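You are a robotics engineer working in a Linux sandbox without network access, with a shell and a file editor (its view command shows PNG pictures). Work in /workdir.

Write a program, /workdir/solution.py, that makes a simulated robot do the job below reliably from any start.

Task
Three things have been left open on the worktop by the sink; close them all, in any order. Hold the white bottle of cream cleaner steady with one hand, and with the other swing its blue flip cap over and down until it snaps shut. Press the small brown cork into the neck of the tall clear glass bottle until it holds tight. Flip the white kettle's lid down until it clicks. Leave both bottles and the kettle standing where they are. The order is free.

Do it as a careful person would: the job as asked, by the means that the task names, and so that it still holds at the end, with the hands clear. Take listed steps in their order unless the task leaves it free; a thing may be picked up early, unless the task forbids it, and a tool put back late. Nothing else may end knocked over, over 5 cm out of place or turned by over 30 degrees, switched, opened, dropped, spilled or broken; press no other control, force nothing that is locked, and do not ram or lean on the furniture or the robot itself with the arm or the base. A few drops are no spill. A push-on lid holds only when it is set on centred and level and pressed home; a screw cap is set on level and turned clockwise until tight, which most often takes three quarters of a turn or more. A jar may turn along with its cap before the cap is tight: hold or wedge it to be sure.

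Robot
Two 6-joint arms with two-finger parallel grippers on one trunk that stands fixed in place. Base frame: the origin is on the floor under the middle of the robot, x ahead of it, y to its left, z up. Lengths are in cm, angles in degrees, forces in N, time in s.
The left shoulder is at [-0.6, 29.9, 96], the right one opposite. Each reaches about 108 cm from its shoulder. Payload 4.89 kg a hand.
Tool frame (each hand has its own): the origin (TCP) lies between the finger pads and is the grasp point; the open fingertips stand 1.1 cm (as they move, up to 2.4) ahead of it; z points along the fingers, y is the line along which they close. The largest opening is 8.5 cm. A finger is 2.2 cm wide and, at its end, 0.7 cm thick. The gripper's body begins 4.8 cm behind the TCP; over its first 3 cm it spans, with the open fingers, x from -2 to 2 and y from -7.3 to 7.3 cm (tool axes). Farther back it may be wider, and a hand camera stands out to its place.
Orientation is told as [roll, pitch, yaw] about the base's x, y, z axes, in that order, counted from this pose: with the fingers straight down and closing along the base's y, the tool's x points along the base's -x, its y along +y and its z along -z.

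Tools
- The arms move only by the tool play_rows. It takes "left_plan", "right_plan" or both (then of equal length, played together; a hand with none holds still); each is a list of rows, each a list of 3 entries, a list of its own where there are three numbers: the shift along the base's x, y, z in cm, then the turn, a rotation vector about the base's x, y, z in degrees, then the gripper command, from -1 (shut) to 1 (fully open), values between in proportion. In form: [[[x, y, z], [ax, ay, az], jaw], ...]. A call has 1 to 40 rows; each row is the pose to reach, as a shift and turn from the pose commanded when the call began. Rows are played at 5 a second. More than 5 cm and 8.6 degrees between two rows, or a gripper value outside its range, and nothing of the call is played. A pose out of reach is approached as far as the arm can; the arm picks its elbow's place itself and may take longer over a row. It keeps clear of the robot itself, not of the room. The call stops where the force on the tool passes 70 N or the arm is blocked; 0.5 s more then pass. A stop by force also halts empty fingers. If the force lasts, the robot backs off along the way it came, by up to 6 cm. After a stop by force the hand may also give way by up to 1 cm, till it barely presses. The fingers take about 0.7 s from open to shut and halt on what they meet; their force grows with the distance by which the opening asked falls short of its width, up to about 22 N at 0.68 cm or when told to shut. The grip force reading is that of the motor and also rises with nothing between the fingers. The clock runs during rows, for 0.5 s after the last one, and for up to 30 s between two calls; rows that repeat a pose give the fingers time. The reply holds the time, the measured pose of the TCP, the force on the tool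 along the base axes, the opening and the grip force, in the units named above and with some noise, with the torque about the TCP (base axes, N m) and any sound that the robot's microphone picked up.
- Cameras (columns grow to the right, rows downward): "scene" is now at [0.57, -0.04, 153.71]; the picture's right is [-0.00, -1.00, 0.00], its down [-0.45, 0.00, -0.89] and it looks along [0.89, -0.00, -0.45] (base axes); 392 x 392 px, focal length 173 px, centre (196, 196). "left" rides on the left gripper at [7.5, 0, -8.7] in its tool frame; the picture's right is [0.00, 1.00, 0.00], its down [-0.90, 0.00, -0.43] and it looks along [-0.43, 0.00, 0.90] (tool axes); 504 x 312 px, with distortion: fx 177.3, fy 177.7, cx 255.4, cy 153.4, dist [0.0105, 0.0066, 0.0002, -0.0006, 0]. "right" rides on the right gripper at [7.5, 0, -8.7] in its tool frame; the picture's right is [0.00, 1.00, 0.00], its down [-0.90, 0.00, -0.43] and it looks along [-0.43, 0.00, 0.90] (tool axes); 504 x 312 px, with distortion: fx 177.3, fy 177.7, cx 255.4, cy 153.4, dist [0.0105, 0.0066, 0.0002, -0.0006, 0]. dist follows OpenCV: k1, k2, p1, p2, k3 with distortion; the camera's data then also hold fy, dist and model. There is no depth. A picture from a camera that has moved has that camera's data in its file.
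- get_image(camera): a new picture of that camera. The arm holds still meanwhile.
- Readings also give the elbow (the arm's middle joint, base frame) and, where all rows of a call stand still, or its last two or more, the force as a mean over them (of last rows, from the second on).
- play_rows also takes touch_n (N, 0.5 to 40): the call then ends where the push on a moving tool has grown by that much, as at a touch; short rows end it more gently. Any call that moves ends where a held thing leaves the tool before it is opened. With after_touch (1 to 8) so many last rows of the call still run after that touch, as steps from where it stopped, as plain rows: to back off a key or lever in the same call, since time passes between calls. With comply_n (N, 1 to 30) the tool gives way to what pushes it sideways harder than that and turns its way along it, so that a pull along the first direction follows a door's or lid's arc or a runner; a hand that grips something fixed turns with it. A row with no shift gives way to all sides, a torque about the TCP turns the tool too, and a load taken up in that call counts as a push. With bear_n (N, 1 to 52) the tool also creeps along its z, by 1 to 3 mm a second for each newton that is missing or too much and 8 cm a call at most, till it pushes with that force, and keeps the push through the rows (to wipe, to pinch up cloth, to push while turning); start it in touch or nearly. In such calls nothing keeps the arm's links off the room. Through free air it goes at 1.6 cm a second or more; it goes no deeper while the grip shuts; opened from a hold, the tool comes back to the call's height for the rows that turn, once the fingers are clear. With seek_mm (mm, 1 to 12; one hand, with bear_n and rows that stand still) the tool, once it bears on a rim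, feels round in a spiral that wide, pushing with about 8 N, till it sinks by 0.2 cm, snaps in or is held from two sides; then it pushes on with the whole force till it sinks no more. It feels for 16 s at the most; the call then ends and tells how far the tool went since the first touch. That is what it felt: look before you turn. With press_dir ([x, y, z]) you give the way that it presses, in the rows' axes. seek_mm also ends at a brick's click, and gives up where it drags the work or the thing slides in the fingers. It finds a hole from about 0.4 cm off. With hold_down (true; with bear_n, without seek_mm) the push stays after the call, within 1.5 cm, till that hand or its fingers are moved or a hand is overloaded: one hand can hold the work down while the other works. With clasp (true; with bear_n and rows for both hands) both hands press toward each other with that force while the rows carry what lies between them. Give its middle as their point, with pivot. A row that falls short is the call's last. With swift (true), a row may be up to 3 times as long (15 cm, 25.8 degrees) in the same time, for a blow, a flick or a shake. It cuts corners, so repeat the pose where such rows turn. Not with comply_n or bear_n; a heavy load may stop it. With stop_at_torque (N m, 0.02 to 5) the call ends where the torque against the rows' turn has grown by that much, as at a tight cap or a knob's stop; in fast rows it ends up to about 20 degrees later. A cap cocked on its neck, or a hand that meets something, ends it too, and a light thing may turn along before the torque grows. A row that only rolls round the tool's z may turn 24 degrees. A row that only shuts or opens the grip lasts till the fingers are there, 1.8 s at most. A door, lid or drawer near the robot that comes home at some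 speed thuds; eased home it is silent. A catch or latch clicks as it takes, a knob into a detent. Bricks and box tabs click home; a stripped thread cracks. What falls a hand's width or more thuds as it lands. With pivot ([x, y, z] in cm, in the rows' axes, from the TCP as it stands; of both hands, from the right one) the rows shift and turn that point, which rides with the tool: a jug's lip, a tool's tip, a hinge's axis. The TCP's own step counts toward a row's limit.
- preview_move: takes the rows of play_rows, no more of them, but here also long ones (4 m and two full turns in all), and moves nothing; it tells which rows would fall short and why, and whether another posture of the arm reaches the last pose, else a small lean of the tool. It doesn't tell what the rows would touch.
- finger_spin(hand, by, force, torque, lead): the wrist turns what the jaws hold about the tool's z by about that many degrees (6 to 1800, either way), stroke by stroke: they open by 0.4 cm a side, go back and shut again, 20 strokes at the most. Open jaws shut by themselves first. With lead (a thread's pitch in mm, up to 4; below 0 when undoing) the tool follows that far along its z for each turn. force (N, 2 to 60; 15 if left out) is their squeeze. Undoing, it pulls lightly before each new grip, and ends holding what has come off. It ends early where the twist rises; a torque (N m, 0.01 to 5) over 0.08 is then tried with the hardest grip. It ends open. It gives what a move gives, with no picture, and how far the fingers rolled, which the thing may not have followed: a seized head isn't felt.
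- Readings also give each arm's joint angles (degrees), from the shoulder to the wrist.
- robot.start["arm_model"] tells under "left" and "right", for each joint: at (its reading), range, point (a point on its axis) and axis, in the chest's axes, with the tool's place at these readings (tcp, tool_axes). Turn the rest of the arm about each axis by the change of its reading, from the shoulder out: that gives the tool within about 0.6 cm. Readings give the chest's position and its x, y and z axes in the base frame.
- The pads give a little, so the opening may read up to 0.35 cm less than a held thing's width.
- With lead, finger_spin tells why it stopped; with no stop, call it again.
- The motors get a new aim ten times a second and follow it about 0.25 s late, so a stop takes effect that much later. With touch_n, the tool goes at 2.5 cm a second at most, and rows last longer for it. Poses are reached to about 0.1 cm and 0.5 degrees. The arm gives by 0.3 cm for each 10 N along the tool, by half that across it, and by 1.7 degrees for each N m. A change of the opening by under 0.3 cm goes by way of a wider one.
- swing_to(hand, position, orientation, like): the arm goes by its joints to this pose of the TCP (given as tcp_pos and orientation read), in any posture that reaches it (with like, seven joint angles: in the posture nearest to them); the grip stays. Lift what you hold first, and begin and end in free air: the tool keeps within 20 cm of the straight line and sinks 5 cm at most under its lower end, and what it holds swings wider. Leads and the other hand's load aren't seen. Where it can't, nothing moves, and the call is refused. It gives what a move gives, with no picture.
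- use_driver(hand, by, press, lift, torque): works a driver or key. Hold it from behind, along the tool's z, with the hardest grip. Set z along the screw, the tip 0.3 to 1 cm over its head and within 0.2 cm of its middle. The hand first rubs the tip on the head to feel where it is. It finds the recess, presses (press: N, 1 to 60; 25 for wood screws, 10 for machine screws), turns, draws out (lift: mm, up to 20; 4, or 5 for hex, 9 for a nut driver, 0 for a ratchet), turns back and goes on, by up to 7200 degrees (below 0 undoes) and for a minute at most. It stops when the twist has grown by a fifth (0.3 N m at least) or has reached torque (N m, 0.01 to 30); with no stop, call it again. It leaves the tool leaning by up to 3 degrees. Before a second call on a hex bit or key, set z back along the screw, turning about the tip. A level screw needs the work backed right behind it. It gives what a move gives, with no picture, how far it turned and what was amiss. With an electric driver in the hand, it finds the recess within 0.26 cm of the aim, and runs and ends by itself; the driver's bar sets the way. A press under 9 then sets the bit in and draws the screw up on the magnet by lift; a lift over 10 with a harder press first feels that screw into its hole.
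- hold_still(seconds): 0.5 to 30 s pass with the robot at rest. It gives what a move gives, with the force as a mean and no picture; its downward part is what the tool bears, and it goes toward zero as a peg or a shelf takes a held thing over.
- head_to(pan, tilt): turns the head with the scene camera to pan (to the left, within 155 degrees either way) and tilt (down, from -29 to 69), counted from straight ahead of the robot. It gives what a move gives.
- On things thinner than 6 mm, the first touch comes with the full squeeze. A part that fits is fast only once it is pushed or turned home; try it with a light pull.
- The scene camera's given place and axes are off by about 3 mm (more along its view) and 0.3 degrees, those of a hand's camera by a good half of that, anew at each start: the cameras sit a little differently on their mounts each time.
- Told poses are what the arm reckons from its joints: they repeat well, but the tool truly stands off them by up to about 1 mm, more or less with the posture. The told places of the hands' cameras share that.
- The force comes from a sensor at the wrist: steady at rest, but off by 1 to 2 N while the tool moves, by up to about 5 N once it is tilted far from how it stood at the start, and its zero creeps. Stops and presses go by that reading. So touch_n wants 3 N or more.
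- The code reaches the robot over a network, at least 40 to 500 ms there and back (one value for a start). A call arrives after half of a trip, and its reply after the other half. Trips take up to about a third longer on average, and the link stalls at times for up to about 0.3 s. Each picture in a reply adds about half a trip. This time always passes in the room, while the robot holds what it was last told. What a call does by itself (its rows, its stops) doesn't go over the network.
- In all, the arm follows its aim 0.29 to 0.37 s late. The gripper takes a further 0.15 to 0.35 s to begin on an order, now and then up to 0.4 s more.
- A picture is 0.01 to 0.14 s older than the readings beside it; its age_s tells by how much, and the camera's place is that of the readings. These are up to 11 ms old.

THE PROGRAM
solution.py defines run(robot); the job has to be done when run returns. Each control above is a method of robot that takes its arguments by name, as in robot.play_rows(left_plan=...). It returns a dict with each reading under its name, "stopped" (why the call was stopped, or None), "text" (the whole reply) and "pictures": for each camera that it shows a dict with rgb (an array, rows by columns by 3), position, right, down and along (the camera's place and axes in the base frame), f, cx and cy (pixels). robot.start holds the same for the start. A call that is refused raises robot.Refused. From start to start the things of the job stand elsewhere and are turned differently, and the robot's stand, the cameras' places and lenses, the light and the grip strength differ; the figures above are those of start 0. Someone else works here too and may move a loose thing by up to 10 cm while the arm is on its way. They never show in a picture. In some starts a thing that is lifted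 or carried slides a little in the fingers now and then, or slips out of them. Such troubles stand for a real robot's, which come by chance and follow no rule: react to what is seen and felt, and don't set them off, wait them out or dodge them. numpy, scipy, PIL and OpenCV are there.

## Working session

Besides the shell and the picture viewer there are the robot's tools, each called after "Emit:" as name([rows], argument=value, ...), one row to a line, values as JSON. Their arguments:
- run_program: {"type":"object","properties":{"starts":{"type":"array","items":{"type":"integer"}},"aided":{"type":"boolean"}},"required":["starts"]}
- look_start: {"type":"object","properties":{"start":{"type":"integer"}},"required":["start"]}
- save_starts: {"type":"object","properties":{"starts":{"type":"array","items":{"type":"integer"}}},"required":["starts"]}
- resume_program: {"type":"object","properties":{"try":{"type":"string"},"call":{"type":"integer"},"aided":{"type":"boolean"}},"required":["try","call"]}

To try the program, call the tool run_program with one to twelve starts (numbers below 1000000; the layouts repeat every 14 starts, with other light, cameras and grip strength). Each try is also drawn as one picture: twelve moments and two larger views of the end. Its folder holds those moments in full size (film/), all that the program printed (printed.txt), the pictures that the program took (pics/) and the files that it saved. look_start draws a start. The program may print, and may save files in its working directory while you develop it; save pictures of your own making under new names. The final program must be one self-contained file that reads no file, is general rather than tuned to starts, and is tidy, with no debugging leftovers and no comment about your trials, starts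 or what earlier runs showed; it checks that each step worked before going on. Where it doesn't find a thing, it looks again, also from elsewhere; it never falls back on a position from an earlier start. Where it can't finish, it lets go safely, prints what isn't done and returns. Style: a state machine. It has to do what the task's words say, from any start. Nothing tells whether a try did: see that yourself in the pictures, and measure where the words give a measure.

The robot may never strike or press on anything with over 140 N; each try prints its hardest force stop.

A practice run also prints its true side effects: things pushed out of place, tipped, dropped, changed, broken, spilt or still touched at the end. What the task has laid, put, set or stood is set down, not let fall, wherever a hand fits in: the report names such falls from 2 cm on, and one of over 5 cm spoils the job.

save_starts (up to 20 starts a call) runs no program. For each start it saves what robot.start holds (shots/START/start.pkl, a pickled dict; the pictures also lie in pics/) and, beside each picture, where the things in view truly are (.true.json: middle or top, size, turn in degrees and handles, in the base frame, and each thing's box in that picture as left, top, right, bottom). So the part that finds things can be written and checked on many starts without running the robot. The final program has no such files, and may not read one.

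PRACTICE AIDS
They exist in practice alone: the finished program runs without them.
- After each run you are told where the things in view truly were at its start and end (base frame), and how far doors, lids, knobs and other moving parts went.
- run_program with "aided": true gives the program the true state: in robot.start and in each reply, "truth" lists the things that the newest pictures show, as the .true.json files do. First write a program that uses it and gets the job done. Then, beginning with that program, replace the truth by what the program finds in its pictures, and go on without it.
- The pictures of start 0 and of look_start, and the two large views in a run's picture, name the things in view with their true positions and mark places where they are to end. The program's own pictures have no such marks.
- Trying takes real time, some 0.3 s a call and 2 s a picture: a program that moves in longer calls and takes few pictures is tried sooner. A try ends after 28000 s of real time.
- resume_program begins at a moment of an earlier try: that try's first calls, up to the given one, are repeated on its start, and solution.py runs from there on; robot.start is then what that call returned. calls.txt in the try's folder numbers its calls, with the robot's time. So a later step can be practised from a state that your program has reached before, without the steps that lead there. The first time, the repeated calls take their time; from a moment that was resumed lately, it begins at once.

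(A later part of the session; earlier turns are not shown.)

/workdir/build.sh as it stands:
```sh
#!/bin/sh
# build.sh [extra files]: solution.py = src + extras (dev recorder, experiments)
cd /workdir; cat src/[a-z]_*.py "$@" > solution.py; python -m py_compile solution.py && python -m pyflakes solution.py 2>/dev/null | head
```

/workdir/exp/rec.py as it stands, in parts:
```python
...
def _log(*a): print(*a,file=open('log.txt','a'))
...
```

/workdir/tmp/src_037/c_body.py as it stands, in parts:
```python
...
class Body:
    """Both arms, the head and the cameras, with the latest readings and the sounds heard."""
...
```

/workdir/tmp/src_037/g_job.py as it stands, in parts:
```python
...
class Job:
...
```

Emit:
run_program(starts=[150,151,152,153,154,155,156,157,158,159,160,161])

```text
start 150: the program ran to its end; ended at 155 s after 69 calls; force stops 0; side effects: none; picture: runs/038_start150/film.png
truly, at the start (base frame, cm): cream cleaner middle [59.1, -13.3, 100.3], turned 169.0 degrees; cream cleaner flip lid middle [58.3, -17.2, 111.4], turned to 150.0 degrees (shut 0.0, open 150.0); tall glass bottle middle [66.2, 17.4, 107.5], turned 173.0 degrees; kettle lid middle [58.8, -43.7, 121.4], turned to 81.9 degrees (shut 0.0, open 82.0)
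truly, at the end (base frame, cm): cream cleaner middle [59.1, -13.4, 100.3], turned 169.0 degrees; cream cleaner flip lid middle [59.1, -13.3, 111.0], turned to -0.0 degrees (shut 0.0, open 150.0); tall glass bottle middle [65.8, 16.9, 107.5], turned 172.0 degrees; kettle lid middle [62.5, -38.9, 114.3], turned to -0.0 degrees (shut 0.0, open 82.0)
truly, parts that move: cream cleaner flip lid turns from 0 (shut) to 150 (open) degrees: 150 at the start, -0 to 150 on the way, -0 at the end; kettle lid turns from 0 (shut) to 82 (open) degrees: 81.9 at the start, -0 to 81.9 on the way, -0 at the end; kettle switch turns from 0 (shut) to 14 (open) degrees: -0 at the start, -0 to -0 on the way, -0 at the end; toaster lever slides from 0 (shut) to 58 (open) mm: -0 at the start, -0 to -0 on the way, -0 at the end; browning dial turns from 0 (shut) to 270 (open) degrees: 0 at the start, 0 to 0 on the way, 0 at the end; toaster cancel button slides from 0 (shut) to 4 (open) mm: -0 at the start, -0 to -0 on the way, -0 at the end

start 151: the program ran to its end; ended at 131 s after 63 calls; force stops 0; side effects: none; picture: runs/038_start151/film.png
truly, at the start (base frame, cm): cream cleaner middle [67.7, -1.4, 100.3], turned -174.0 degrees; cream cleaner flip lid middle [68.1, -5.3, 111.4], turned to 150.0 degrees (shut 0.0, open 150.0); tall glass bottle middle [49.5, 9.4, 107.5], turned 169.0 degrees; kettle lid middle [63.8, -38.7, 121.4], turned to 81.9 degrees (shut 0.0, open 82.0)
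truly, at the end (base frame, cm): cream cleaner middle [67.7, -1.5, 100.3], turned -174.0 degrees; cream cleaner flip lid middle [67.7, -1.4, 111.0], turned to -0.0 degrees (shut 0.0, open 150.0); tall glass bottle middle [49.7, 9.5, 107.5], turned 169.0 degrees; kettle lid middle [67.5, -34.0, 114.3], turned to -0.0 degrees (shut 0.0, open 82.0)
truly, parts that move: cream cleaner flip lid turns from 0 (shut) to 150 (open) degrees: 150 at the start, -0 to 150 on the way, -0 at the end; kettle lid turns from 0 (shut) to 82 (open) degrees: 81.9 at the start, -0 to 81.9 on the way, -0 at the end; kettle switch turns from 0 (shut) to 14 (open) degrees: -0 at the start, -0 to -0 on the way, -0 at the end; toaster lever slides from 0 (shut) to 58 (open) mm: -0 at the start, -0 to -0 on the way, -0 at the end; browning dial turns from 0 (shut) to 270 (open) degrees: 0 at the start, 0 to 0 on the way, 0 at the end; toaster cancel button slides from 0 (shut) to 4 (open) mm: -0 at the start, -0 to -0 on the way, -0 at the end

start 152: the program ran to its end; ended at 139 s after 67 calls; force stops 0; side effects: none; picture: runs/038_start152/film.png
truly, at the start (base frame, cm): cream cleaner middle [58.4, 7.0, 100.3], turned -178.0 degrees; cream cleaner flip lid middle [58.5, 3.0, 111.4], turned to 150.0 degrees (shut 0.0, open 150.0); tall glass bottle middle [47.4, 32.5, 107.5], turned 19.0 degrees; kettle lid middle [63.8, -38.7, 121.4], turned to 81.9 degrees (shut 0.0, open 82.0)
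truly, at the end (base frame, cm): cream cleaner middle [58.4, 7.0, 100.3], turned -178.0 degrees; cream cleaner flip lid middle [58.4, 7.1, 111.0], turned to -0.0 degrees (shut 0.0, open 150.0); tall glass bottle middle [47.8, 32.6, 107.5], turned 19.0 degrees; kettle lid middle [67.5, -34.0, 114.3], turned to -0.0 degrees (shut 0.0, open 82.0); tall bottle's cork middle [48.0, 32.6, 125.5], turned -65.0 degrees
truly, parts that move: cream cleaner flip lid turns from 0 (shut) to 150 (open) degrees: 150 at the start, -0 to 150 on the way, -0 at the end; kettle lid turns from 0 (shut) to 82 (open) degrees: 81.9 at the start, -0 to 81.9 on the way, -0 at the end; kettle switch turns from 0 (shut) to 14 (open) degrees: -0 at the start, -0 to -0 on the way, -0 at the end; toaster lever slides from 0 (shut) to 58 (open) mm: -0 at the start, -0 to -0 on the way, -0 at the end; browning dial turns from 0 (shut) to 270 (open) degrees: 0 at the start, 0 to 0 on the way, 0 at the end; toaster cancel button slides from 0 (shut) to 4 (open) mm: -0 at the start, -0 to -0 on the way, -0 at the end

start 153: the program ran to its end; ended at 167 s after 68 calls; force stops 0; side effects: none; picture: runs/038_start153/film.png
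truly, at the start (base frame, cm): cream cleaner middle [64.9, 1.8, 100.3], turned -50.0 degrees; cream cleaner flip lid middle [67.9, 4.3, 111.4], turned to 150.0 degrees (shut 0.0, open 150.0); tall glass bottle middle [61.3, 18.4, 107.5], turned 101.0 degrees; kettle lid middle [68.8, -33.7, 121.4], turned to 81.9 degrees (shut 0.0, open 82.0)
truly, at the end (base frame, cm): cream cleaner middle [64.9, 1.8, 100.3], turned -50.0 degrees; cream cleaner flip lid middle [64.9, 1.8, 111.0], turned to -0.0 degrees (shut 0.0, open 150.0); tall glass bottle middle [61.5, 18.5, 107.5], turned 101.0 degrees; kettle lid middle [72.5, -28.9, 114.3], turned to -0.0 degrees (shut 0.0, open 82.0)
truly, parts that move: cream cleaner flip lid turns from 0 (shut) to 150 (open) degrees: 150 at the start, -0 to 150 on the way, -0 at the end; kettle lid turns from 0 (shut) to 82 (open) degrees: 81.9 at the start, -0 to 81.9 on the way, -0 at the end; kettle switch turns from 0 (shut) to 14 (open) degrees: -0 at the start, -0 to -0 on the way, -0 at the end; toaster lever slides from 0 (shut) to 58 (open) mm: -0 at the start, -0 to -0 on the way, -0 at the end; browning dial turns from 0 (shut) to 270 (open) degrees: 0 at the start, 0 to 0 on the way, 0 at the end; toaster cancel button slides from 0 (shut) to 4 (open) mm: -0 at the start, -0 to -0 on the way, -0 at the end

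start 154: the program ran to its end; ended at 144 s after 69 calls; force stops 0; side effects: none; picture: runs/038_start154/film.png
truly, at the start (base frame, cm): cream cleaner middle [60.2, -13.5, 100.3], turned -58.0 degrees; cream cleaner flip lid middle [63.5, -11.4, 111.4], turned to 150.0 degrees (shut 0.0, open 150.0); tall glass bottle middle [59.3, 45.8, 107.5], turned -180.0 degrees; kettle lid middle [63.8, -38.7, 121.4], turned to 81.9 degrees (shut 0.0, open 82.0)
truly, at the end (base frame, cm): cream cleaner middle [60.2, -13.5, 100.3], turned -58.0 degrees; cream cleaner flip lid middle [60.1, -13.5, 111.0], turned to -0.0 degrees (shut 0.0, open 150.0); tall glass bottle middle [60.0, 45.4, 107.5], turned 178.0 degrees; kettle lid middle [67.5, -34.0, 114.3], turned to -0.0 degrees (shut 0.0, open 82.0); tall bottle's cork middle [60.0, 45.4, 125.4], turned -82.0 degrees
truly, parts that move: cream cleaner flip lid turns from 0 (shut) to 150 (open) degrees: 150 at the start, -0 to 150 on the way, -0 at the end; kettle lid turns from 0 (shut) to 82 (open) degrees: 81.9 at the start, -0 to 81.9 on the way, -0 at the end; kettle switch turns from 0 (shut) to 14 (open) degrees: -0 at the start, -0 to -0 on the way, -0 at the end; toaster lever slides from 0 (shut) to 58 (open) mm: -0 at the start, -0 to -0 on the way, -0 at the end; browning dial turns from 0 (shut) to 270 (open) degrees: 0 at the start, 0 to 0 on the way, 0 at the end; toaster cancel button slides from 0 (shut) to 4 (open) mm: -0 at the start, -0 to -0 on the way, -0 at the end

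start 155: the program ran to its end; ended at 208 s after 95 calls; force stops 0; side effects: none; picture: runs/038_start155/film.png
truly, at the start (base frame, cm): cream cleaner middle [53.6, 23.5, 100.3], turned -30.0 degrees; cream cleaner flip lid middle [55.6, 26.9, 111.4], turned to 150.0 degrees (shut 0.0, open 150.0); tall glass bottle middle [68.9, 13.6, 107.5], turned -83.0 degrees; kettle lid middle [63.8, -38.7, 121.4], turned to 81.9 degrees (shut 0.0, open 82.0)
truly, at the end (base frame, cm): cream cleaner middle [53.6, 23.4, 100.3], turned -30.0 degrees; cream cleaner flip lid middle [53.6, 23.4, 111.0], turned to -0.0 degrees (shut 0.0, open 150.0); tall glass bottle middle [68.8, 13.5, 107.5], turned -84.0 degrees; kettle lid middle [67.5, -34.0, 114.3], turned to -0.0 degrees (shut 0.0, open 82.0)
truly, parts that move: cream cleaner flip lid turns from 0 (shut) to 150 (open) degrees: 150 at the start, -0 to 150 on the way, -0 at the end; kettle lid turns from 0 (shut) to 82 (open) degrees: 81.9 at the start, -0 to 81.9 on the way, -0 at the end; kettle switch turns from 0 (shut) to 14 (open) degrees: -0 at the start, -0 to -0 on the way, -0 at the end; toaster lever slides from 0 (shut) to 58 (open) mm: -0 at the start, -0 to -0 on the way, -0 at the end; browning dial turns from 0 (shut) to 270 (open) degrees: 0 at the start, 0 to 0 on the way, 0 at the end; toaster cancel button slides from 0 (shut) to 4 (open) mm: -0 at the start, -0 to -0 on the way, -0 at the end
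Setback in swing_cap: the right hand was stopped on its way

start 156: the program ran to its end; ended at 153 s after 68 calls; force stops 0; side effects: none; picture: runs/038_start156/film.png
truly, at the start (base frame, cm): cream cleaner middle [64.0, -10.0, 100.3], turned -42.0 degrees; cream cleaner flip lid middle [66.6, -7.1, 111.4], turned to 150.0 degrees (shut 0.0, open 150.0); tall glass bottle middle [61.2, 23.1, 107.5], turned 52.0 degrees; kettle lid middle [68.8, -43.7, 121.4], turned to 81.9 degrees (shut 0.0, open 82.0)
truly, at the end (base frame, cm): cream cleaner middle [64.0, -10.0, 100.3], turned -42.0 degrees; cream cleaner flip lid middle [64.0, -10.1, 111.0], turned to -0.0 degrees (shut 0.0, open 150.0); tall glass bottle middle [61.3, 23.2, 107.5], turned 52.0 degrees; kettle lid middle [72.5, -39.0, 114.3], turned to -0.0 degrees (shut 0.0, open 82.0); tall bottle's cork middle [61.3, 23.2, 125.4], turned -97.0 degrees
truly, parts that move: cream cleaner flip lid turns from 0 (shut) to 150 (open) degrees: 150 at the start, -0 to 150 on the way, -0 at the end; kettle lid turns from 0 (shut) to 82 (open) degrees: 81.9 at the start, -0 to 81.9 on the way, -0 at the end; kettle switch turns from 0 (shut) to 14 (open) degrees: -0 at the start, -0 to -0 on the way, -0 at the end; toaster lever slides from 0 (shut) to 58 (open) mm: -0 at the start, -0 to -0 on the way, -0 at the end; toaster cancel button slides from 0 (shut) to 4 (open) mm: -0 at the start, -0 to -0 on the way, -0 at the end; browning dial turns from 0 (shut) to 270 (open) degrees: 0 at the start, 0 to 0 on the way, 0 at the end

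start 157: the program ran to its end; ended at 145 s after 73 calls; force stops 0; side effects: none; picture: runs/038_start157/film.png
truly, at the start (base frame, cm): cream cleaner middle [53.3, 2.2, 100.3], turned -93.0 degrees; cream cleaner flip lid middle [57.2, 2.0, 111.4], turned to 150.0 degrees (shut 0.0, open 150.0); tall glass bottle middle [69.3, 40.0, 107.5], turned -100.0 degrees; kettle lid middle [63.8, -38.7, 121.4], turned to 81.9 degrees (shut 0.0, open 82.0)
truly, at the end (base frame, cm): cream cleaner middle [53.1, 2.2, 100.3], turned -93.0 degrees; cream cleaner flip lid middle [53.1, 2.2, 111.0], turned to -0.0 degrees (shut 0.0, open 150.0); tall glass bottle middle [69.2, 39.9, 107.5], turned -100.0 degrees; kettle lid middle [67.5, -33.9, 114.3], turned to -0.0 degrees (shut 0.0, open 82.0); tall bottle's cork middle [69.2, 39.9, 125.4], turned -85.0 degrees
truly, parts that move: cream cleaner flip lid turns from 0 (shut) to 150 (open) degrees: 150 at the start, -0 to 150 on the way, -0 at the end; kettle lid turns from 0 (shut) to 82 (open) degrees: 81.9 at the start, -0 to 81.9 on the way, -0 at the end; kettle switch turns from 0 (shut) to 14 (open) degrees: -0 at the start, -0 to -0 on the way, -0 at the end; toaster lever slides from 0 (shut) to 58 (open) mm: -0 at the start, -0 to -0 on the way, -0 at the end; browning dial turns from 0 (shut) to 270 (open) degrees: 0 at the start, 0 to 0 on the way, 0 at the end; toaster cancel button slides from 0 (shut) to 4 (open) mm: -0 at the start, -0 to -0 on the way, -0 at the end

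start 158: the program ran to its end; ended at 133 s after 69 calls; force stops 0; side effects: none; picture: runs/038_start158/film.png
truly, at the start (base frame, cm): cream cleaner middle [49.1, -6.8, 100.3], turned 71.0 degrees; cream cleaner flip lid middle [45.4, -5.5, 111.4], turned to 150.0 degrees (shut 0.0, open 150.0); tall glass bottle middle [63.4, 30.2, 107.5], turned 2.0 degrees; kettle lid middle [63.8, -38.7, 121.4], turned to 81.9 degrees (shut 0.0, open 82.0)
truly, at the end (base frame, cm): cream cleaner middle [49.1, -6.8, 100.3], turned 71.0 degrees; cream cleaner flip lid middle [49.1, -6.8, 111.0], turned to -0.0 degrees (shut 0.0, open 150.0); tall glass bottle middle [63.4, 30.2, 107.5], turned 2.0 degrees; kettle lid middle [67.5, -34.0, 114.3], turned to -0.0 degrees (shut 0.0, open 82.0); tall bottle's cork middle [63.4, 30.2, 125.4], turned -89.0 degrees
truly, parts that move: cream cleaner flip lid turns from 0 (shut) to 150 (open) degrees: 150 at the start, -0 to 150 on the way, -0 at the end; kettle lid turns from 0 (shut) to 82 (open) degrees: 81.9 at the start, -0 to 81.9 on the way, -0 at the end; kettle switch turns from 0 (shut) to 14 (open) degrees: -0 at the start, -0 to -0 on the way, -0 at the end; toaster lever slides from 0 (shut) to 58 (open) mm: -0 at the start, -0 to -0 on the way, -0 at the end; browning dial turns from 0 (shut) to 270 (open) degrees: 0 at the start, 0 to 0 on the way, 0 at the end; toaster cancel button slides from 0 (shut) to 4 (open) mm: -0 at the start, -0 to -0 on the way, -0 at the end

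start 159: the program ran to its end; ended at 147 s after 71 calls; force stops 0; side effects: none; picture: runs/038_start159/film.png
truly, at the start (base frame, cm): cream cleaner middle [52.9, 23.0, 100.3], turned 85.0 degrees; cream cleaner flip lid middle [49.0, 23.3, 111.4], turned to 150.0 degrees (shut 0.0, open 150.0); tall glass bottle middle [69.5, 42.8, 107.5], turned -140.0 degrees; kettle lid middle [68.8, -33.7, 121.4], turned to 81.9 degrees (shut 0.0, open 82.0)
truly, at the end (base frame, cm): cream cleaner middle [53.1, 23.0, 100.3], turned 85.0 degrees; cream cleaner flip lid middle [53.1, 23.0, 111.0], turned to -0.0 degrees (shut 0.0, open 150.0); tall glass bottle middle [69.6, 42.6, 107.5], turned -140.0 degrees; kettle lid middle [72.5, -29.0, 114.3], turned to -0.0 degrees (shut 0.0, open 82.0); tall bottle's cork middle [69.6, 42.6, 125.4], turned -87.0 degrees
truly, parts that move: cream cleaner flip lid turns from 0 (shut) to 150 (open) degrees: 150 at the start, -0 to 150 on the way, -0 at the end; kettle lid turns from 0 (shut) to 82 (open) degrees: 81.9 at the start, -0 to 81.9 on the way, -0 at the end; kettle switch turns from 0 (shut) to 14 (open) degrees: -0 at the start, -0 to -0 on the way, -0 at the end; toaster lever slides from 0 (shut) to 58 (open) mm: -0 at the start, -0 to -0 on the way, -0 at the end; browning dial turns from 0 (shut) to 270 (open) degrees: 0 at the start, 0 to 0 on the way, 0 at the end; toaster cancel button slides from 0 (shut) to 4 (open) mm: -0 at the start, -0 to -0 on the way, -0 at the end

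start 160: the program ran to its end; ended at 142 s after 67 calls; force stops 0; side effects: none; picture: runs/038_start160/film.png
truly, at the start (base frame, cm): cream cleaner middle [50.7, 4.0, 100.3], turned -116.0 degrees; cream cleaner flip lid middle [54.2, 2.2, 111.4], turned to 150.0 degrees (shut 0.0, open 150.0); tall glass bottle middle [61.4, -0.8, 107.5], turned 105.0 degrees; kettle lid middle [63.8, -43.7, 121.4], turned to 81.9 degrees (shut 0.0, open 82.0)
truly, at the end (base frame, cm): cream cleaner middle [50.8, 4.0, 100.3], turned -116.0 degrees; cream cleaner flip lid middle [50.8, 4.0, 111.0], turned to -0.0 degrees (shut 0.0, open 150.0); tall glass bottle middle [61.8, -0.7, 107.5], turned 105.0 degrees; kettle lid middle [67.5, -39.0, 114.3], turned to -0.0 degrees (shut 0.0, open 82.0)
truly, parts that move: cream cleaner flip lid turns from 0 (shut) to 150 (open) degrees: 150 at the start, -0 to 150 on the way, -0 at the end; kettle lid turns from 0 (shut) to 82 (open) degrees: 81.9 at the start, -0 to 81.9 on the way, -0 at the end; kettle switch turns from 0 (shut) to 14 (open) degrees: -0 at the start, -0 to -0 on the way, -0 at the end; toaster lever slides from 0 (shut) to 58 (open) mm: -0 at the start, -0 to -0 on the way, -0 at the end; browning dial turns from 0 (shut) to 270 (open) degrees: 0 at the start, 0 to 0 on the way, 0 at the end; toaster cancel button slides from 0 (shut) to 4 (open) mm: -0 at the start, -0 to -0 on the way, -0 at the end

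start 161: the program ran to its end; ended at 210 s after 96 calls; force stops 0; side effects: none; picture: runs/038_start161/film.png
truly, at the start (base frame, cm): cream cleaner middle [60.5, 23.7, 100.3], turned -47.0 degrees; cream cleaner flip lid middle [63.4, 26.4, 111.4], turned to 150.0 degrees (shut 0.0, open 150.0); tall glass bottle middle [69.4, 12.6, 107.5], turned -116.0 degrees; kettle lid middle [63.8, -38.7, 121.4], turned to 81.9 degrees (shut 0.0, open 82.0)
truly, at the end (base frame, cm): cream cleaner middle [60.5, 23.7, 100.3], turned -48.0 degrees; cream cleaner flip lid middle [60.5, 23.7, 111.0], turned to -0.0 degrees (shut 0.0, open 150.0); tall glass bottle middle [69.3, 12.6, 107.5], turned -117.0 degrees; kettle lid middle [67.5, -34.0, 114.3], turned to -0.0 degrees (shut 0.0, open 82.0)
truly, parts that move: cream cleaner flip lid turns from 0 (shut) to 150 (open) degrees: 150 at the start, -0 to 150 on the way, -0 at the end; kettle lid turns from 0 (shut) to 82 (open) degrees: 81.9 at the start, -0 to 81.9 on the way, -0 at the end; kettle switch turns from 0 (shut) to 14 (open) degrees: -0 at the start, -0 to -0 on the way, -0 at the end; toaster lever slides from 0 (shut) to 58 (open) mm: -0 at the start, -0 to -0 on the way, -0 at the end; browning dial turns from 0 (shut) to 270 (open) degrees: 0 at the start, 0 to 0 on the way, 0 at the end; toaster cancel button slides from 0 (shut) to 4 (open) mm: -0 at the start, -0 to -0 on the way, -0 at the end
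Setback in swing_cap: the right hand was stopped on its way
```

```bash
cd /workdir; sed -n 1,50p runs/038_start155/calls.txt | cut -c1-260; echo; sed -n 25,45p runs/038_start161/calls.txt | cut -c1-260; grep -E "plan|swing_cap|snap_cap|refit Cl" runs/037_start141/log.txt runs/037_start147/log.txt | cut -c1-260
```

```text
1 2.4 s play_rows
2 4.2 s play_rows
3 4.4 s get_image
4 4.7 s get_image
5 7.3 s play_rows
6 9.6 s play_rows
7 9.8 s get_image
8 10.0 s get_image
9 13.2 s play_rows
10 15.3 s play_rows
11 16.6 s head_to
12 16.8 s get_image
13 23.6 s play_rows
14 23.8 s get_image
15 26.2 s play_rows
16 27.7 s play_rows
17 34.8 s play_rows
18 36.7 s play_rows
19 39.0 s play_rows
20 39.2 s get_image
21 42.2 s play_rows
22 44.9 s play_rows
23 45.0 s get_image
24 48.7 s play_rows
25 51.6 s play_rows
26 51.7 s get_image
27 53.8 s play_rows
28 55.8 s play_rows
29 62.0 s play_rows
30 65.2 s play_rows
31 67.4 s play_rows
32 69.9 s play_rows
33 75.4 s play_rows
34 76.6 s play_rows
35 78.6 s play_rows
36 81.9 s play_rows
37 84.4 s play_rows
38 86.1 s play_rows
39 89.8 s play_rows
40 90.0 s get_image
41 90.2 s get_image
42 92.8 s play_rows
43 95.1 s play_rows
44 95.3 s get_image
45 95.6 s get_image
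46 98.3 s play_rows
47 100.9 s play_rows
48 102.1 s head_to
49 102.3 s get_image
50 110.2 s play_rows

25 50.6 s play_rows
26 50.7 s get_image
27 52.5 s play_rows
28 54.9 s play_rows
29 60.3 s play_rows
30 63.3 s play_rows
31 65.1 s play_rows
32 67.7 s play_rows
33 72.6 s play_rows
34 74.5 s play_rows
35 77.9 s play_rows
36 80.6 s play_rows
37 82.2 s play_rows
38 85.7 s play_rows
39 85.8 s get_image
40 86.0 s get_image
41 88.4 s play_rows
42 90.5 s play_rows
43 90.6 s get_image
44 90.8 s get_image
45 93.3 s play_rows
runs/037_start141/log.txt:   plan the kettle's lid r c0.0 az0 t0 r-55 [0.   0.   2.87]
runs/037_start141/log.txt:   refit Cleaner [ 53.75  23.13  60.   150.  ] 0.80 d0.29
runs/037_start141/log.txt:   plan hold the cleaner l c0.8 az-30 t44 r0 [ 0.    0.   21.69]
runs/037_start141/log.txt:   plan hold the cleaner r c5.5 az60 t24 r180 [  4.27 -16.65  19.1 ]
runs/037_start141/log.txt:   refit Cleaner [ 54.18  22.83  54.5  152.5 ] 0.63 d0.52
runs/037_start141/log.txt:   plan the cap r c5.5 az60 t24 r180 [  4.27 -16.65  19.1 ]
runs/037_start141/log.txt:  60.6 swing_cap r n22  [62.5, 14.17, 132.32] err [ 0.02 -0.03  0.01] F [0.  0.6 0. ] gap 0.0 20.9  
runs/037_start141/log.txt:  63.7 swing_cap r n12  [58.26, 30.83, 113.18] err [ 0.05 -0.02 -0.03] F [-0.3  0.2  0.5] gap 0.0 20.4  
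runs/037_start141/log.txt:  69.0 swing_cap r n22 {'touch_n': 12.0} [53.78, 23.02, 115.5] err [ 0.07 -0.03 -0.01] F [0.2 0.1 0.2] gap 0.0 20.4  
runs/037_start141/log.txt:  70.2 swing_cap r n3 {'touch_n': 12.0} [53.48, 22.49, 114.81] err [ 0.07 -0.05  0.  ] F [-0.5  0.5  0.6] gap 0.0 20.5  
runs/037_start141/log.txt:  71.2 snap_cap r n2  [53.47, 22.49, 114.81] err [ 0.06 -0.05  0.  ] F [-0.45  0.43  0.51] gap 0.0 20.6  
runs/037_start141/log.txt:  73.0 snap_cap r n8 {'touch_n': 4.0} [53.47, 22.51, 114.15] err [ 0.06 -0.03  0.94] F [0.  0.1 0.6] gap 0.0 17.9 click stopped in row 6 (right hand): the force on the tool changed by as much as was asked; the commanded pose now l
runs/037_start141/log.txt:  75.0 snap_cap r n7 {'bear_n': 12.5} [53.43, 22.47, 114.13] err [-0.04 -0.04 -0.02] F [ 0.48  0.63 11.45] gap 0.0 18.4  
runs/037_start141/log.txt:  76.1 snap_cap r n2  [53.48, 22.5, 115.94] err [ 0.01 -0.01 -0.71] F [-0.2 -0.3  0.5] gap 0.0 21.3  
runs/037_start141/log.txt:   refit Cleaner [53.73 23.29 60.    0.  ] 0.83 d0.15
runs/037_start141/log.txt:   plan the bottle's mouth l c0.1 az-64 t22 r180 [0.   0.   0.27]
runs/037_start147/log.txt:   plan the kettle's lid r c0.0 az0 t0 r-56 [0.   0.   2.87]
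runs/037_start147/log.txt:   refit Cleaner [ 60.33  23.55  42.   150.  ] 0.87 d0.06
runs/037_start147/log.txt:   plan hold the cleaner l c0.7 az-48 t52 r0 [ 0.    0.   24.04]
runs/037_start147/log.txt:   plan hold the cleaner r c8.4 az72 t28 r33 [ -9.61 -12.42  19.03]
runs/037_start147/log.txt:   refit Cleaner [ 59.88  24.05  43.5  152.  ] 0.78 d0.67
runs/037_start147/log.txt:   plan the cap r c8.4 az72 t28 r33 [ -9.61 -12.42  19.03]
runs/037_start147/log.txt:  73.8 swing_cap r n22  [56.72, 16.45, 132.29] err [ 0.05 -0.03 -0.04] F [-1.1 -0.2  0.8] gap 0.0 16.3  
runs/037_start147/log.txt:  77.0 swing_cap r n11  [66.29, 28.85, 113.31] err [ 0.01 -0.05  0.01] F [-0.9 -0.8  1.2] gap 0.0 16.8  
runs/037_start147/log.txt:  82.5 swing_cap r n22 {'touch_n': 12.0} [60.12, 23.27, 115.41] err [ 0.03 -0.06  0.02] F [-0.5 -0.4  0.4] gap 0.0 16.0  
runs/037_start147/log.txt:  83.8 swing_cap r n2 {'touch_n': 12.0} [59.85, 23.05, 114.91] err [ 0.03 -0.04  0.01] F [ 0.4 -0.5  1. ] gap 0.0 16.4  
runs/037_start147/log.txt:  85.3 snap_cap r n2  [59.84, 23.05, 114.89] err [ 0.02 -0.04 -0.01] F [-0.3  -0.6   1.13] gap 0.0 16.2  
runs/037_start147/log.txt:  87.6 snap_cap r n8 {'touch_n': 4.0} [59.82, 23.01, 114.11] err [-0.   -0.08  0.81] F [-0.2 -0.3  2. ] gap 0.0 16.3 click stopped in row 7 (right hand): the force on the tool changed by as much as was asked; the commanded pose now l
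runs/037_start147/log.txt:  90.0 snap_cap r n7 {'bear_n': 13.1} [59.78, 23.0, 114.02] err [-0.04 -0.01 -0.09] F [ 0.51  0.08 10.84] gap 0.0 16.6  
runs/037_start147/log.txt:  91.4 snap_cap r n2  [59.84, 23.01, 115.79] err [ 0.02  0.   -0.82] F [-0.9 -0.7 -0.4] gap 0.0 15.8  
runs/037_start147/log.txt:   refit Cleaner [60.26 23.5  42.    0.  ] 0.80 d0.09
runs/037_start147/log.txt:   plan the bottle's mouth l c0.1 az-65 t22 r180 [0.   0.   0.27]
```

View /workdir/runs/038_start161/film.png

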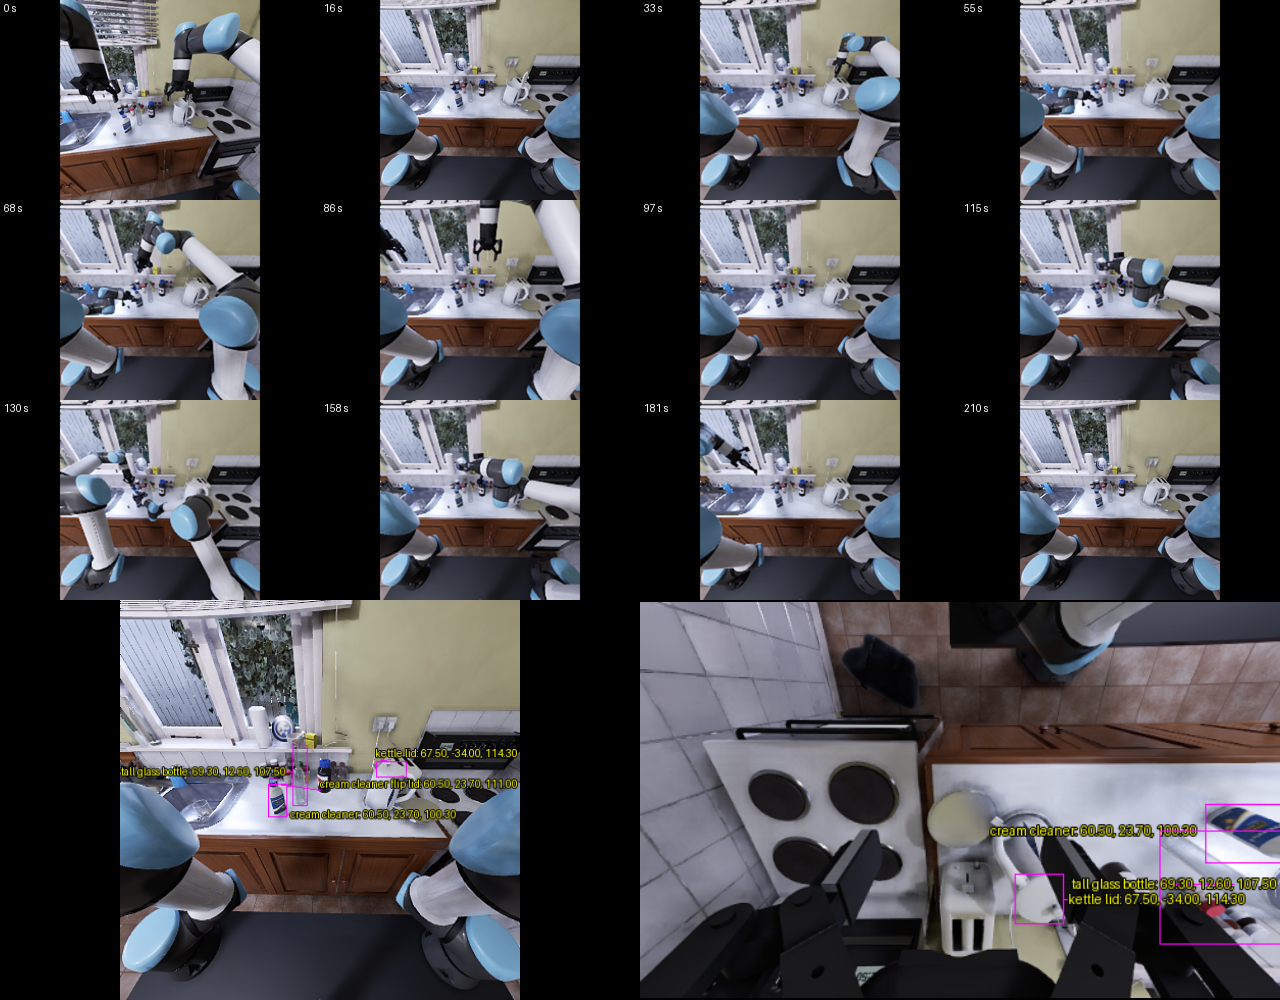

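```bash
cd /workdir && cat > tmp/f.py <<'E'


def run(robot):
    J=Job(robot); J.done|={Cork}; Job.SETBACKS=1
    pl=Body._play
    def p(self,side,places,axes,**o):
        s=pl(self,side,places,axes,**o)
        if s: _log('STOP',self.reply['text'])
        return s
    Body._play=p
    J.run()
E
./build.sh exp/rec.py tmp/f.py
```

```text
(no output)
```

Emit:
run_program(starts=[155,161], aided=true)

```text
start 155: the program ran to its end; ended at 85 s after 37 calls; force stops 0; side effects: none; picture: runs/039_start155/film.png
truly, at the start (base frame, cm): cream cleaner middle [53.6, 23.5, 100.3], turned -30.0 degrees; cream cleaner flip lid middle [55.6, 26.9, 111.4], turned to 150.0 degrees (shut 0.0, open 150.0); tall glass bottle middle [68.9, 13.6, 107.5], turned -83.0 degrees; kettle lid middle [63.8, -38.7, 121.4], turned to 81.9 degrees (shut 0.0, open 82.0)
truly, at the end (base frame, cm): cream cleaner middle [53.6, 23.5, 100.3], turned -30.0 degrees; cream cleaner flip lid middle [55.5, 26.8, 111.5], turned to 145.0 degrees (shut 0.0, open 150.0); tall glass bottle middle [68.9, 13.6, 107.5], turned -83.0 degrees; kettle lid middle [67.5, -34.0, 114.3], turned to -0.0 degrees (shut 0.0, open 82.0)
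truly, parts that move: cream cleaner flip lid turns from 0 (shut) to 150 (open) degrees: 150 at the start, 144.9 to 150 on the way, 145 at the end; kettle lid turns from 0 (shut) to 82 (open) degrees: 81.9 at the start, -0 to 81.9 on the way, -0 at the end; kettle switch turns from 0 (shut) to 14 (open) degrees: -0 at the start, -0 to -0 on the way, -0 at the end; toaster lever slides from 0 (shut) to 58 (open) mm: -0 at the start, -0 to -0 on the way, -0 at the end; browning dial turns from 0 (shut) to 270 (open) degrees: 0 at the start, 0 to 0 on the way, 0 at the end; toaster cancel button slides from 0 (shut) to 4 (open) mm: -0 at the start, -0 to -0 on the way, -0 at the end
Setback in swing_cap: the right hand was stopped on its way
Not done: the cream cleaner's cap is not shut

start 161: the program ran to its end; ended at 93 s after 41 calls; force stops 0; side effects: none; picture: runs/039_start161/film.png
truly, at the start (base frame, cm): cream cleaner middle [60.5, 23.7, 100.3], turned -47.0 degrees; cream cleaner flip lid middle [63.4, 26.4, 111.4], turned to 150.0 degrees (shut 0.0, open 150.0); tall glass bottle middle [69.4, 12.6, 107.5], turned -116.0 degrees; kettle lid middle [63.8, -38.7, 121.4], turned to 81.9 degrees (shut 0.0, open 82.0)
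truly, at the end (base frame, cm): cream cleaner middle [60.4, 23.7, 100.3], turned -47.0 degrees; cream cleaner flip lid middle [60.4, 23.7, 111.0], turned to -0.0 degrees (shut 0.0, open 150.0); tall glass bottle middle [69.4, 12.6, 107.5], turned -116.0 degrees; kettle lid middle [67.5, -34.0, 114.3], turned to -0.0 degrees (shut 0.0, open 82.0)
truly, parts that move: cream cleaner flip lid turns from 0 (shut) to 150 (open) degrees: 150 at the start, -0 to 150 on the way, -0 at the end; kettle lid turns from 0 (shut) to 82 (open) degrees: 81.9 at the start, -0 to 81.9 on the way, -0 at the end; kettle switch turns from 0 (shut) to 14 (open) degrees: -0 at the start, -0 to -0 on the way, -0 at the end; toaster lever slides from 0 (shut) to 58 (open) mm: -0 at the start, -0 to -0 on the way, -0 at the end; browning dial turns from 0 (shut) to 270 (open) degrees: 0 at the start, 0 to 0 on the way, 0 at the end; toaster cancel button slides from 0 (shut) to 4 (open) mm: -0 at the start, -0 to -0 on the way, -0 at the end
```

```bash
cd /workdir && grep -A22 "hold_cleaner" runs/039_start155/log.txt | cut -c1-900 | tail -42; echo; grep -E "plan|swing_cap|snap_cap|refit Cl|hold_cl" runs/039_start161/log.txt | cut -c1-260
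```

```text
  42.7 hold_cleaner r n10  [34.01, -51.92, 140.46] err [ 0.01  0.08 -0.04] F [ 0.3 -0.3  0.4] gap 0.0 27.0  
  45.4 hold_cleaner l n9  [49.2, 24.97, 132.79] err [-0.06 -0.03 -0.01] F [ 0.1  0.8 -0.5] gap 8.51 0.0  
look v08 left hold_cleaner
   refit Cleaner [ 53.55  23.3   59.   150.  ] 0.85 d0.11
   refit GlassBottle [68.92 13.22] 0.75 d0.31
   plan hold the cleaner l c0.8 az-31 t44 r-0 [ 0.    0.   21.69]
   plan hold the cleaner r c5.5 az59 t24 r180 [  4.29 -16.65  19.1 ]
  49.4 hold_cleaner l n7  [45.93, 27.84, 131.13] err [-0.03 -0.02 -0.03] F [-0.7  1.1  0.5] gap 8.51 0.0  
  52.2 hold_cleaner l n10  [45.88, 27.85, 109.46] err [-0.08 -0.01 -0.01] F [-1.3  1.4  1. ] gap 8.51 0.1  
look v09 left hold_cleaner
   refit Cleaner [ 54.68  22.85  52.   147.5 ] 0.54 d1.21
  54.4 hold_cleaner l n5  [51.26, 24.61, 102.98] err [-0.06 -0.03 -0.02] F [-1.6  1.3  0.3] gap 8.51 0.0  
  56.5 hold_cleaner l n3  [51.25, 24.63, 102.99] err [-0.07 -0.01 -0.01] F [-0.97  1.85  0.71] gap 4.48 32.5  
   plan the cap r c5.5 az59 t24 r180 [  4.29 -16.65  19.1 ]
  62.6 swing_cap r n22  [62.43, 14.25, 132.24] err [ 0.03  0.   -0.07] F [1.6 0.2 0.3] gap 0.0 27.0  
  65.9 swing_cap r n12  [58.13, 30.89, 113.15] err [ 0.02 -0.   -0.06] F [0.3 0.  0.5] gap 0.0 26.1  
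  68.1 swing_cap r n22 {'touch_n': 12.0} [56.86, 28.71, 113.44] err [ 3.39  5.54 -2.07] F [0.8 0.2 0.4] gap 0.0 23.1  stopped in row 7 (right hand): the force on the tool changed by as much as was asked; the commanded pose now l
STOP t: 68.1
left_tcp_pos: [51.12, 24.42, 103.0]
left_orientation: [1.5, -44.1, -32.5]
left_ft_force: [-0.5, 2.2, 0.1]
left_torque: [-0.12, -0.05, -0.12]
left_opening: 4.48
left_gripper_force: 32.2
left_joint angles: [-8.3, -15.0, 0.0, 140.4, 162.5, 64.2, -31.4]
left_elbow: [-4.81, 39.72, 137.1]
right_tcp_pos: [56.86, 28.71, 113.44]
right_orientation: [0.3, 24.3, -120.7]
right_ft_force: [0.8, 0.2, 0.4]
right_torque: [-0.06, 0.13, 0.05]
right_opening: 0.0
right_gripper_force: 23.1
right_joint angles: [43.7, 40.8, 0.0, 44.3, 108.7, 84.0, 165.8]
right_elbow: [25.62, -22.31, 128.2]
right joints allow a turn about the tool's z of: [10.0, -340.0]

   plan the kettle's lid r c0.0 az0 t0 r-54 [0.   0.   2.87]
  40.5 hold_cleaner r n10  [34.01, -51.97, 140.45] err [ 0.01  0.03 -0.05] F [-0.5 -0.1  0.6] gap 0.0 24.7  
  43.2 hold_cleaner l n10  [56.19, 25.04, 132.85] err [ 0.03 -0.05  0.05] F [-0.5  1.2  0. ] gap 8.52 0.1  
look v08 left hold_cleaner
   refit Cleaner [ 60.42  23.72  42.   150.  ] 0.86 d0.07
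   plan hold the cleaner l c0.7 az-48 t52 r0 [ 0.    0.   24.04]
   plan hold the cleaner r c8.4 az72 t28 r33 [ -9.61 -12.42  19.03]
  48.4 hold_cleaner l n9  [54.09, 30.69, 132.63] err [-0.04 -0.03  0.05] F [-0.7 -1.7 -1.4] gap 8.52 0.0  
  51.3 hold_cleaner l n11  [54.13, 30.65, 108.54] err [-0.   -0.07 -0.  ] F [-1.3 -1.9 -0.9] gap 8.52 0.1  
look v09 left hold_cleaner
   refit Cleaner [ 59.8   24.62  24.5  150.  ] 0.85 d1.10
  53.3 hold_cleaner l n5  [58.93, 25.41, 103.04] err [ 0.05 -0.03  0.04] F [-1.5 -1.4 -1.1] gap 8.52 0.1  
  55.6 hold_cleaner l n3  [58.89, 25.43, 103.05] err [ 0.01 -0.01  0.05] F [-0.95 -1.47 -0.91] gap 4.52 29.9  
   plan the cap r c8.4 az72 t28 r33 [ -9.61 -12.42  19.03]
  61.4 swing_cap r n22  [56.77, 16.64, 132.27] err [ 0.   -0.01 -0.06] F [ 0.4  0.1 -0.7] gap 0.0 23.9  
  64.4 swing_cap r n11  [66.4, 29.07, 113.29] err [ 0.02 -0.   -0.01] F [1.1 0.3 0.2] gap 0.0 24.7  
  69.6 swing_cap r n22 {'touch_n': 12.0} [60.24, 23.53, 115.39] err [ 0.05  0.03 -0.  ] F [ 1.2  0.9 -0.4] gap 0.0 24.1  
  70.7 swing_cap r n2 {'touch_n': 12.0} [59.96, 23.23, 114.89] err [ 0.04 -0.03 -0.01] F [ 1.4  0.4 -0.1] gap 0.0 24.4  
  71.9 snap_cap r n2  [59.97, 23.24, 114.87] err [ 0.05 -0.02 -0.03] F [1.12 0.64 0.17] gap 0.0 24.4  
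  73.9 snap_cap r n8 {'touch_n': 4.0} [59.96, 23.24, 114.13] err [ 0.04 -0.02  0.83] F [1.2 0.9 1.3] gap 0.0 24.5 click stopped in row 7 (right hand): the force on the tool changed by as much as was asked; the commanded pose now l
  76.0 snap_cap r n7 {'bear_n': 12.2} [59.9, 23.24, 114.05] err [-0.06  0.   -0.08] F [ 1.12  0.56 10.08] gap 0.0 24.5  
  77.1 snap_cap r n2  [59.91, 23.31, 115.78] err [-0.05  0.07 -0.85] F [ 0.7  0.2 -0.9] gap 0.0 24.6  
```

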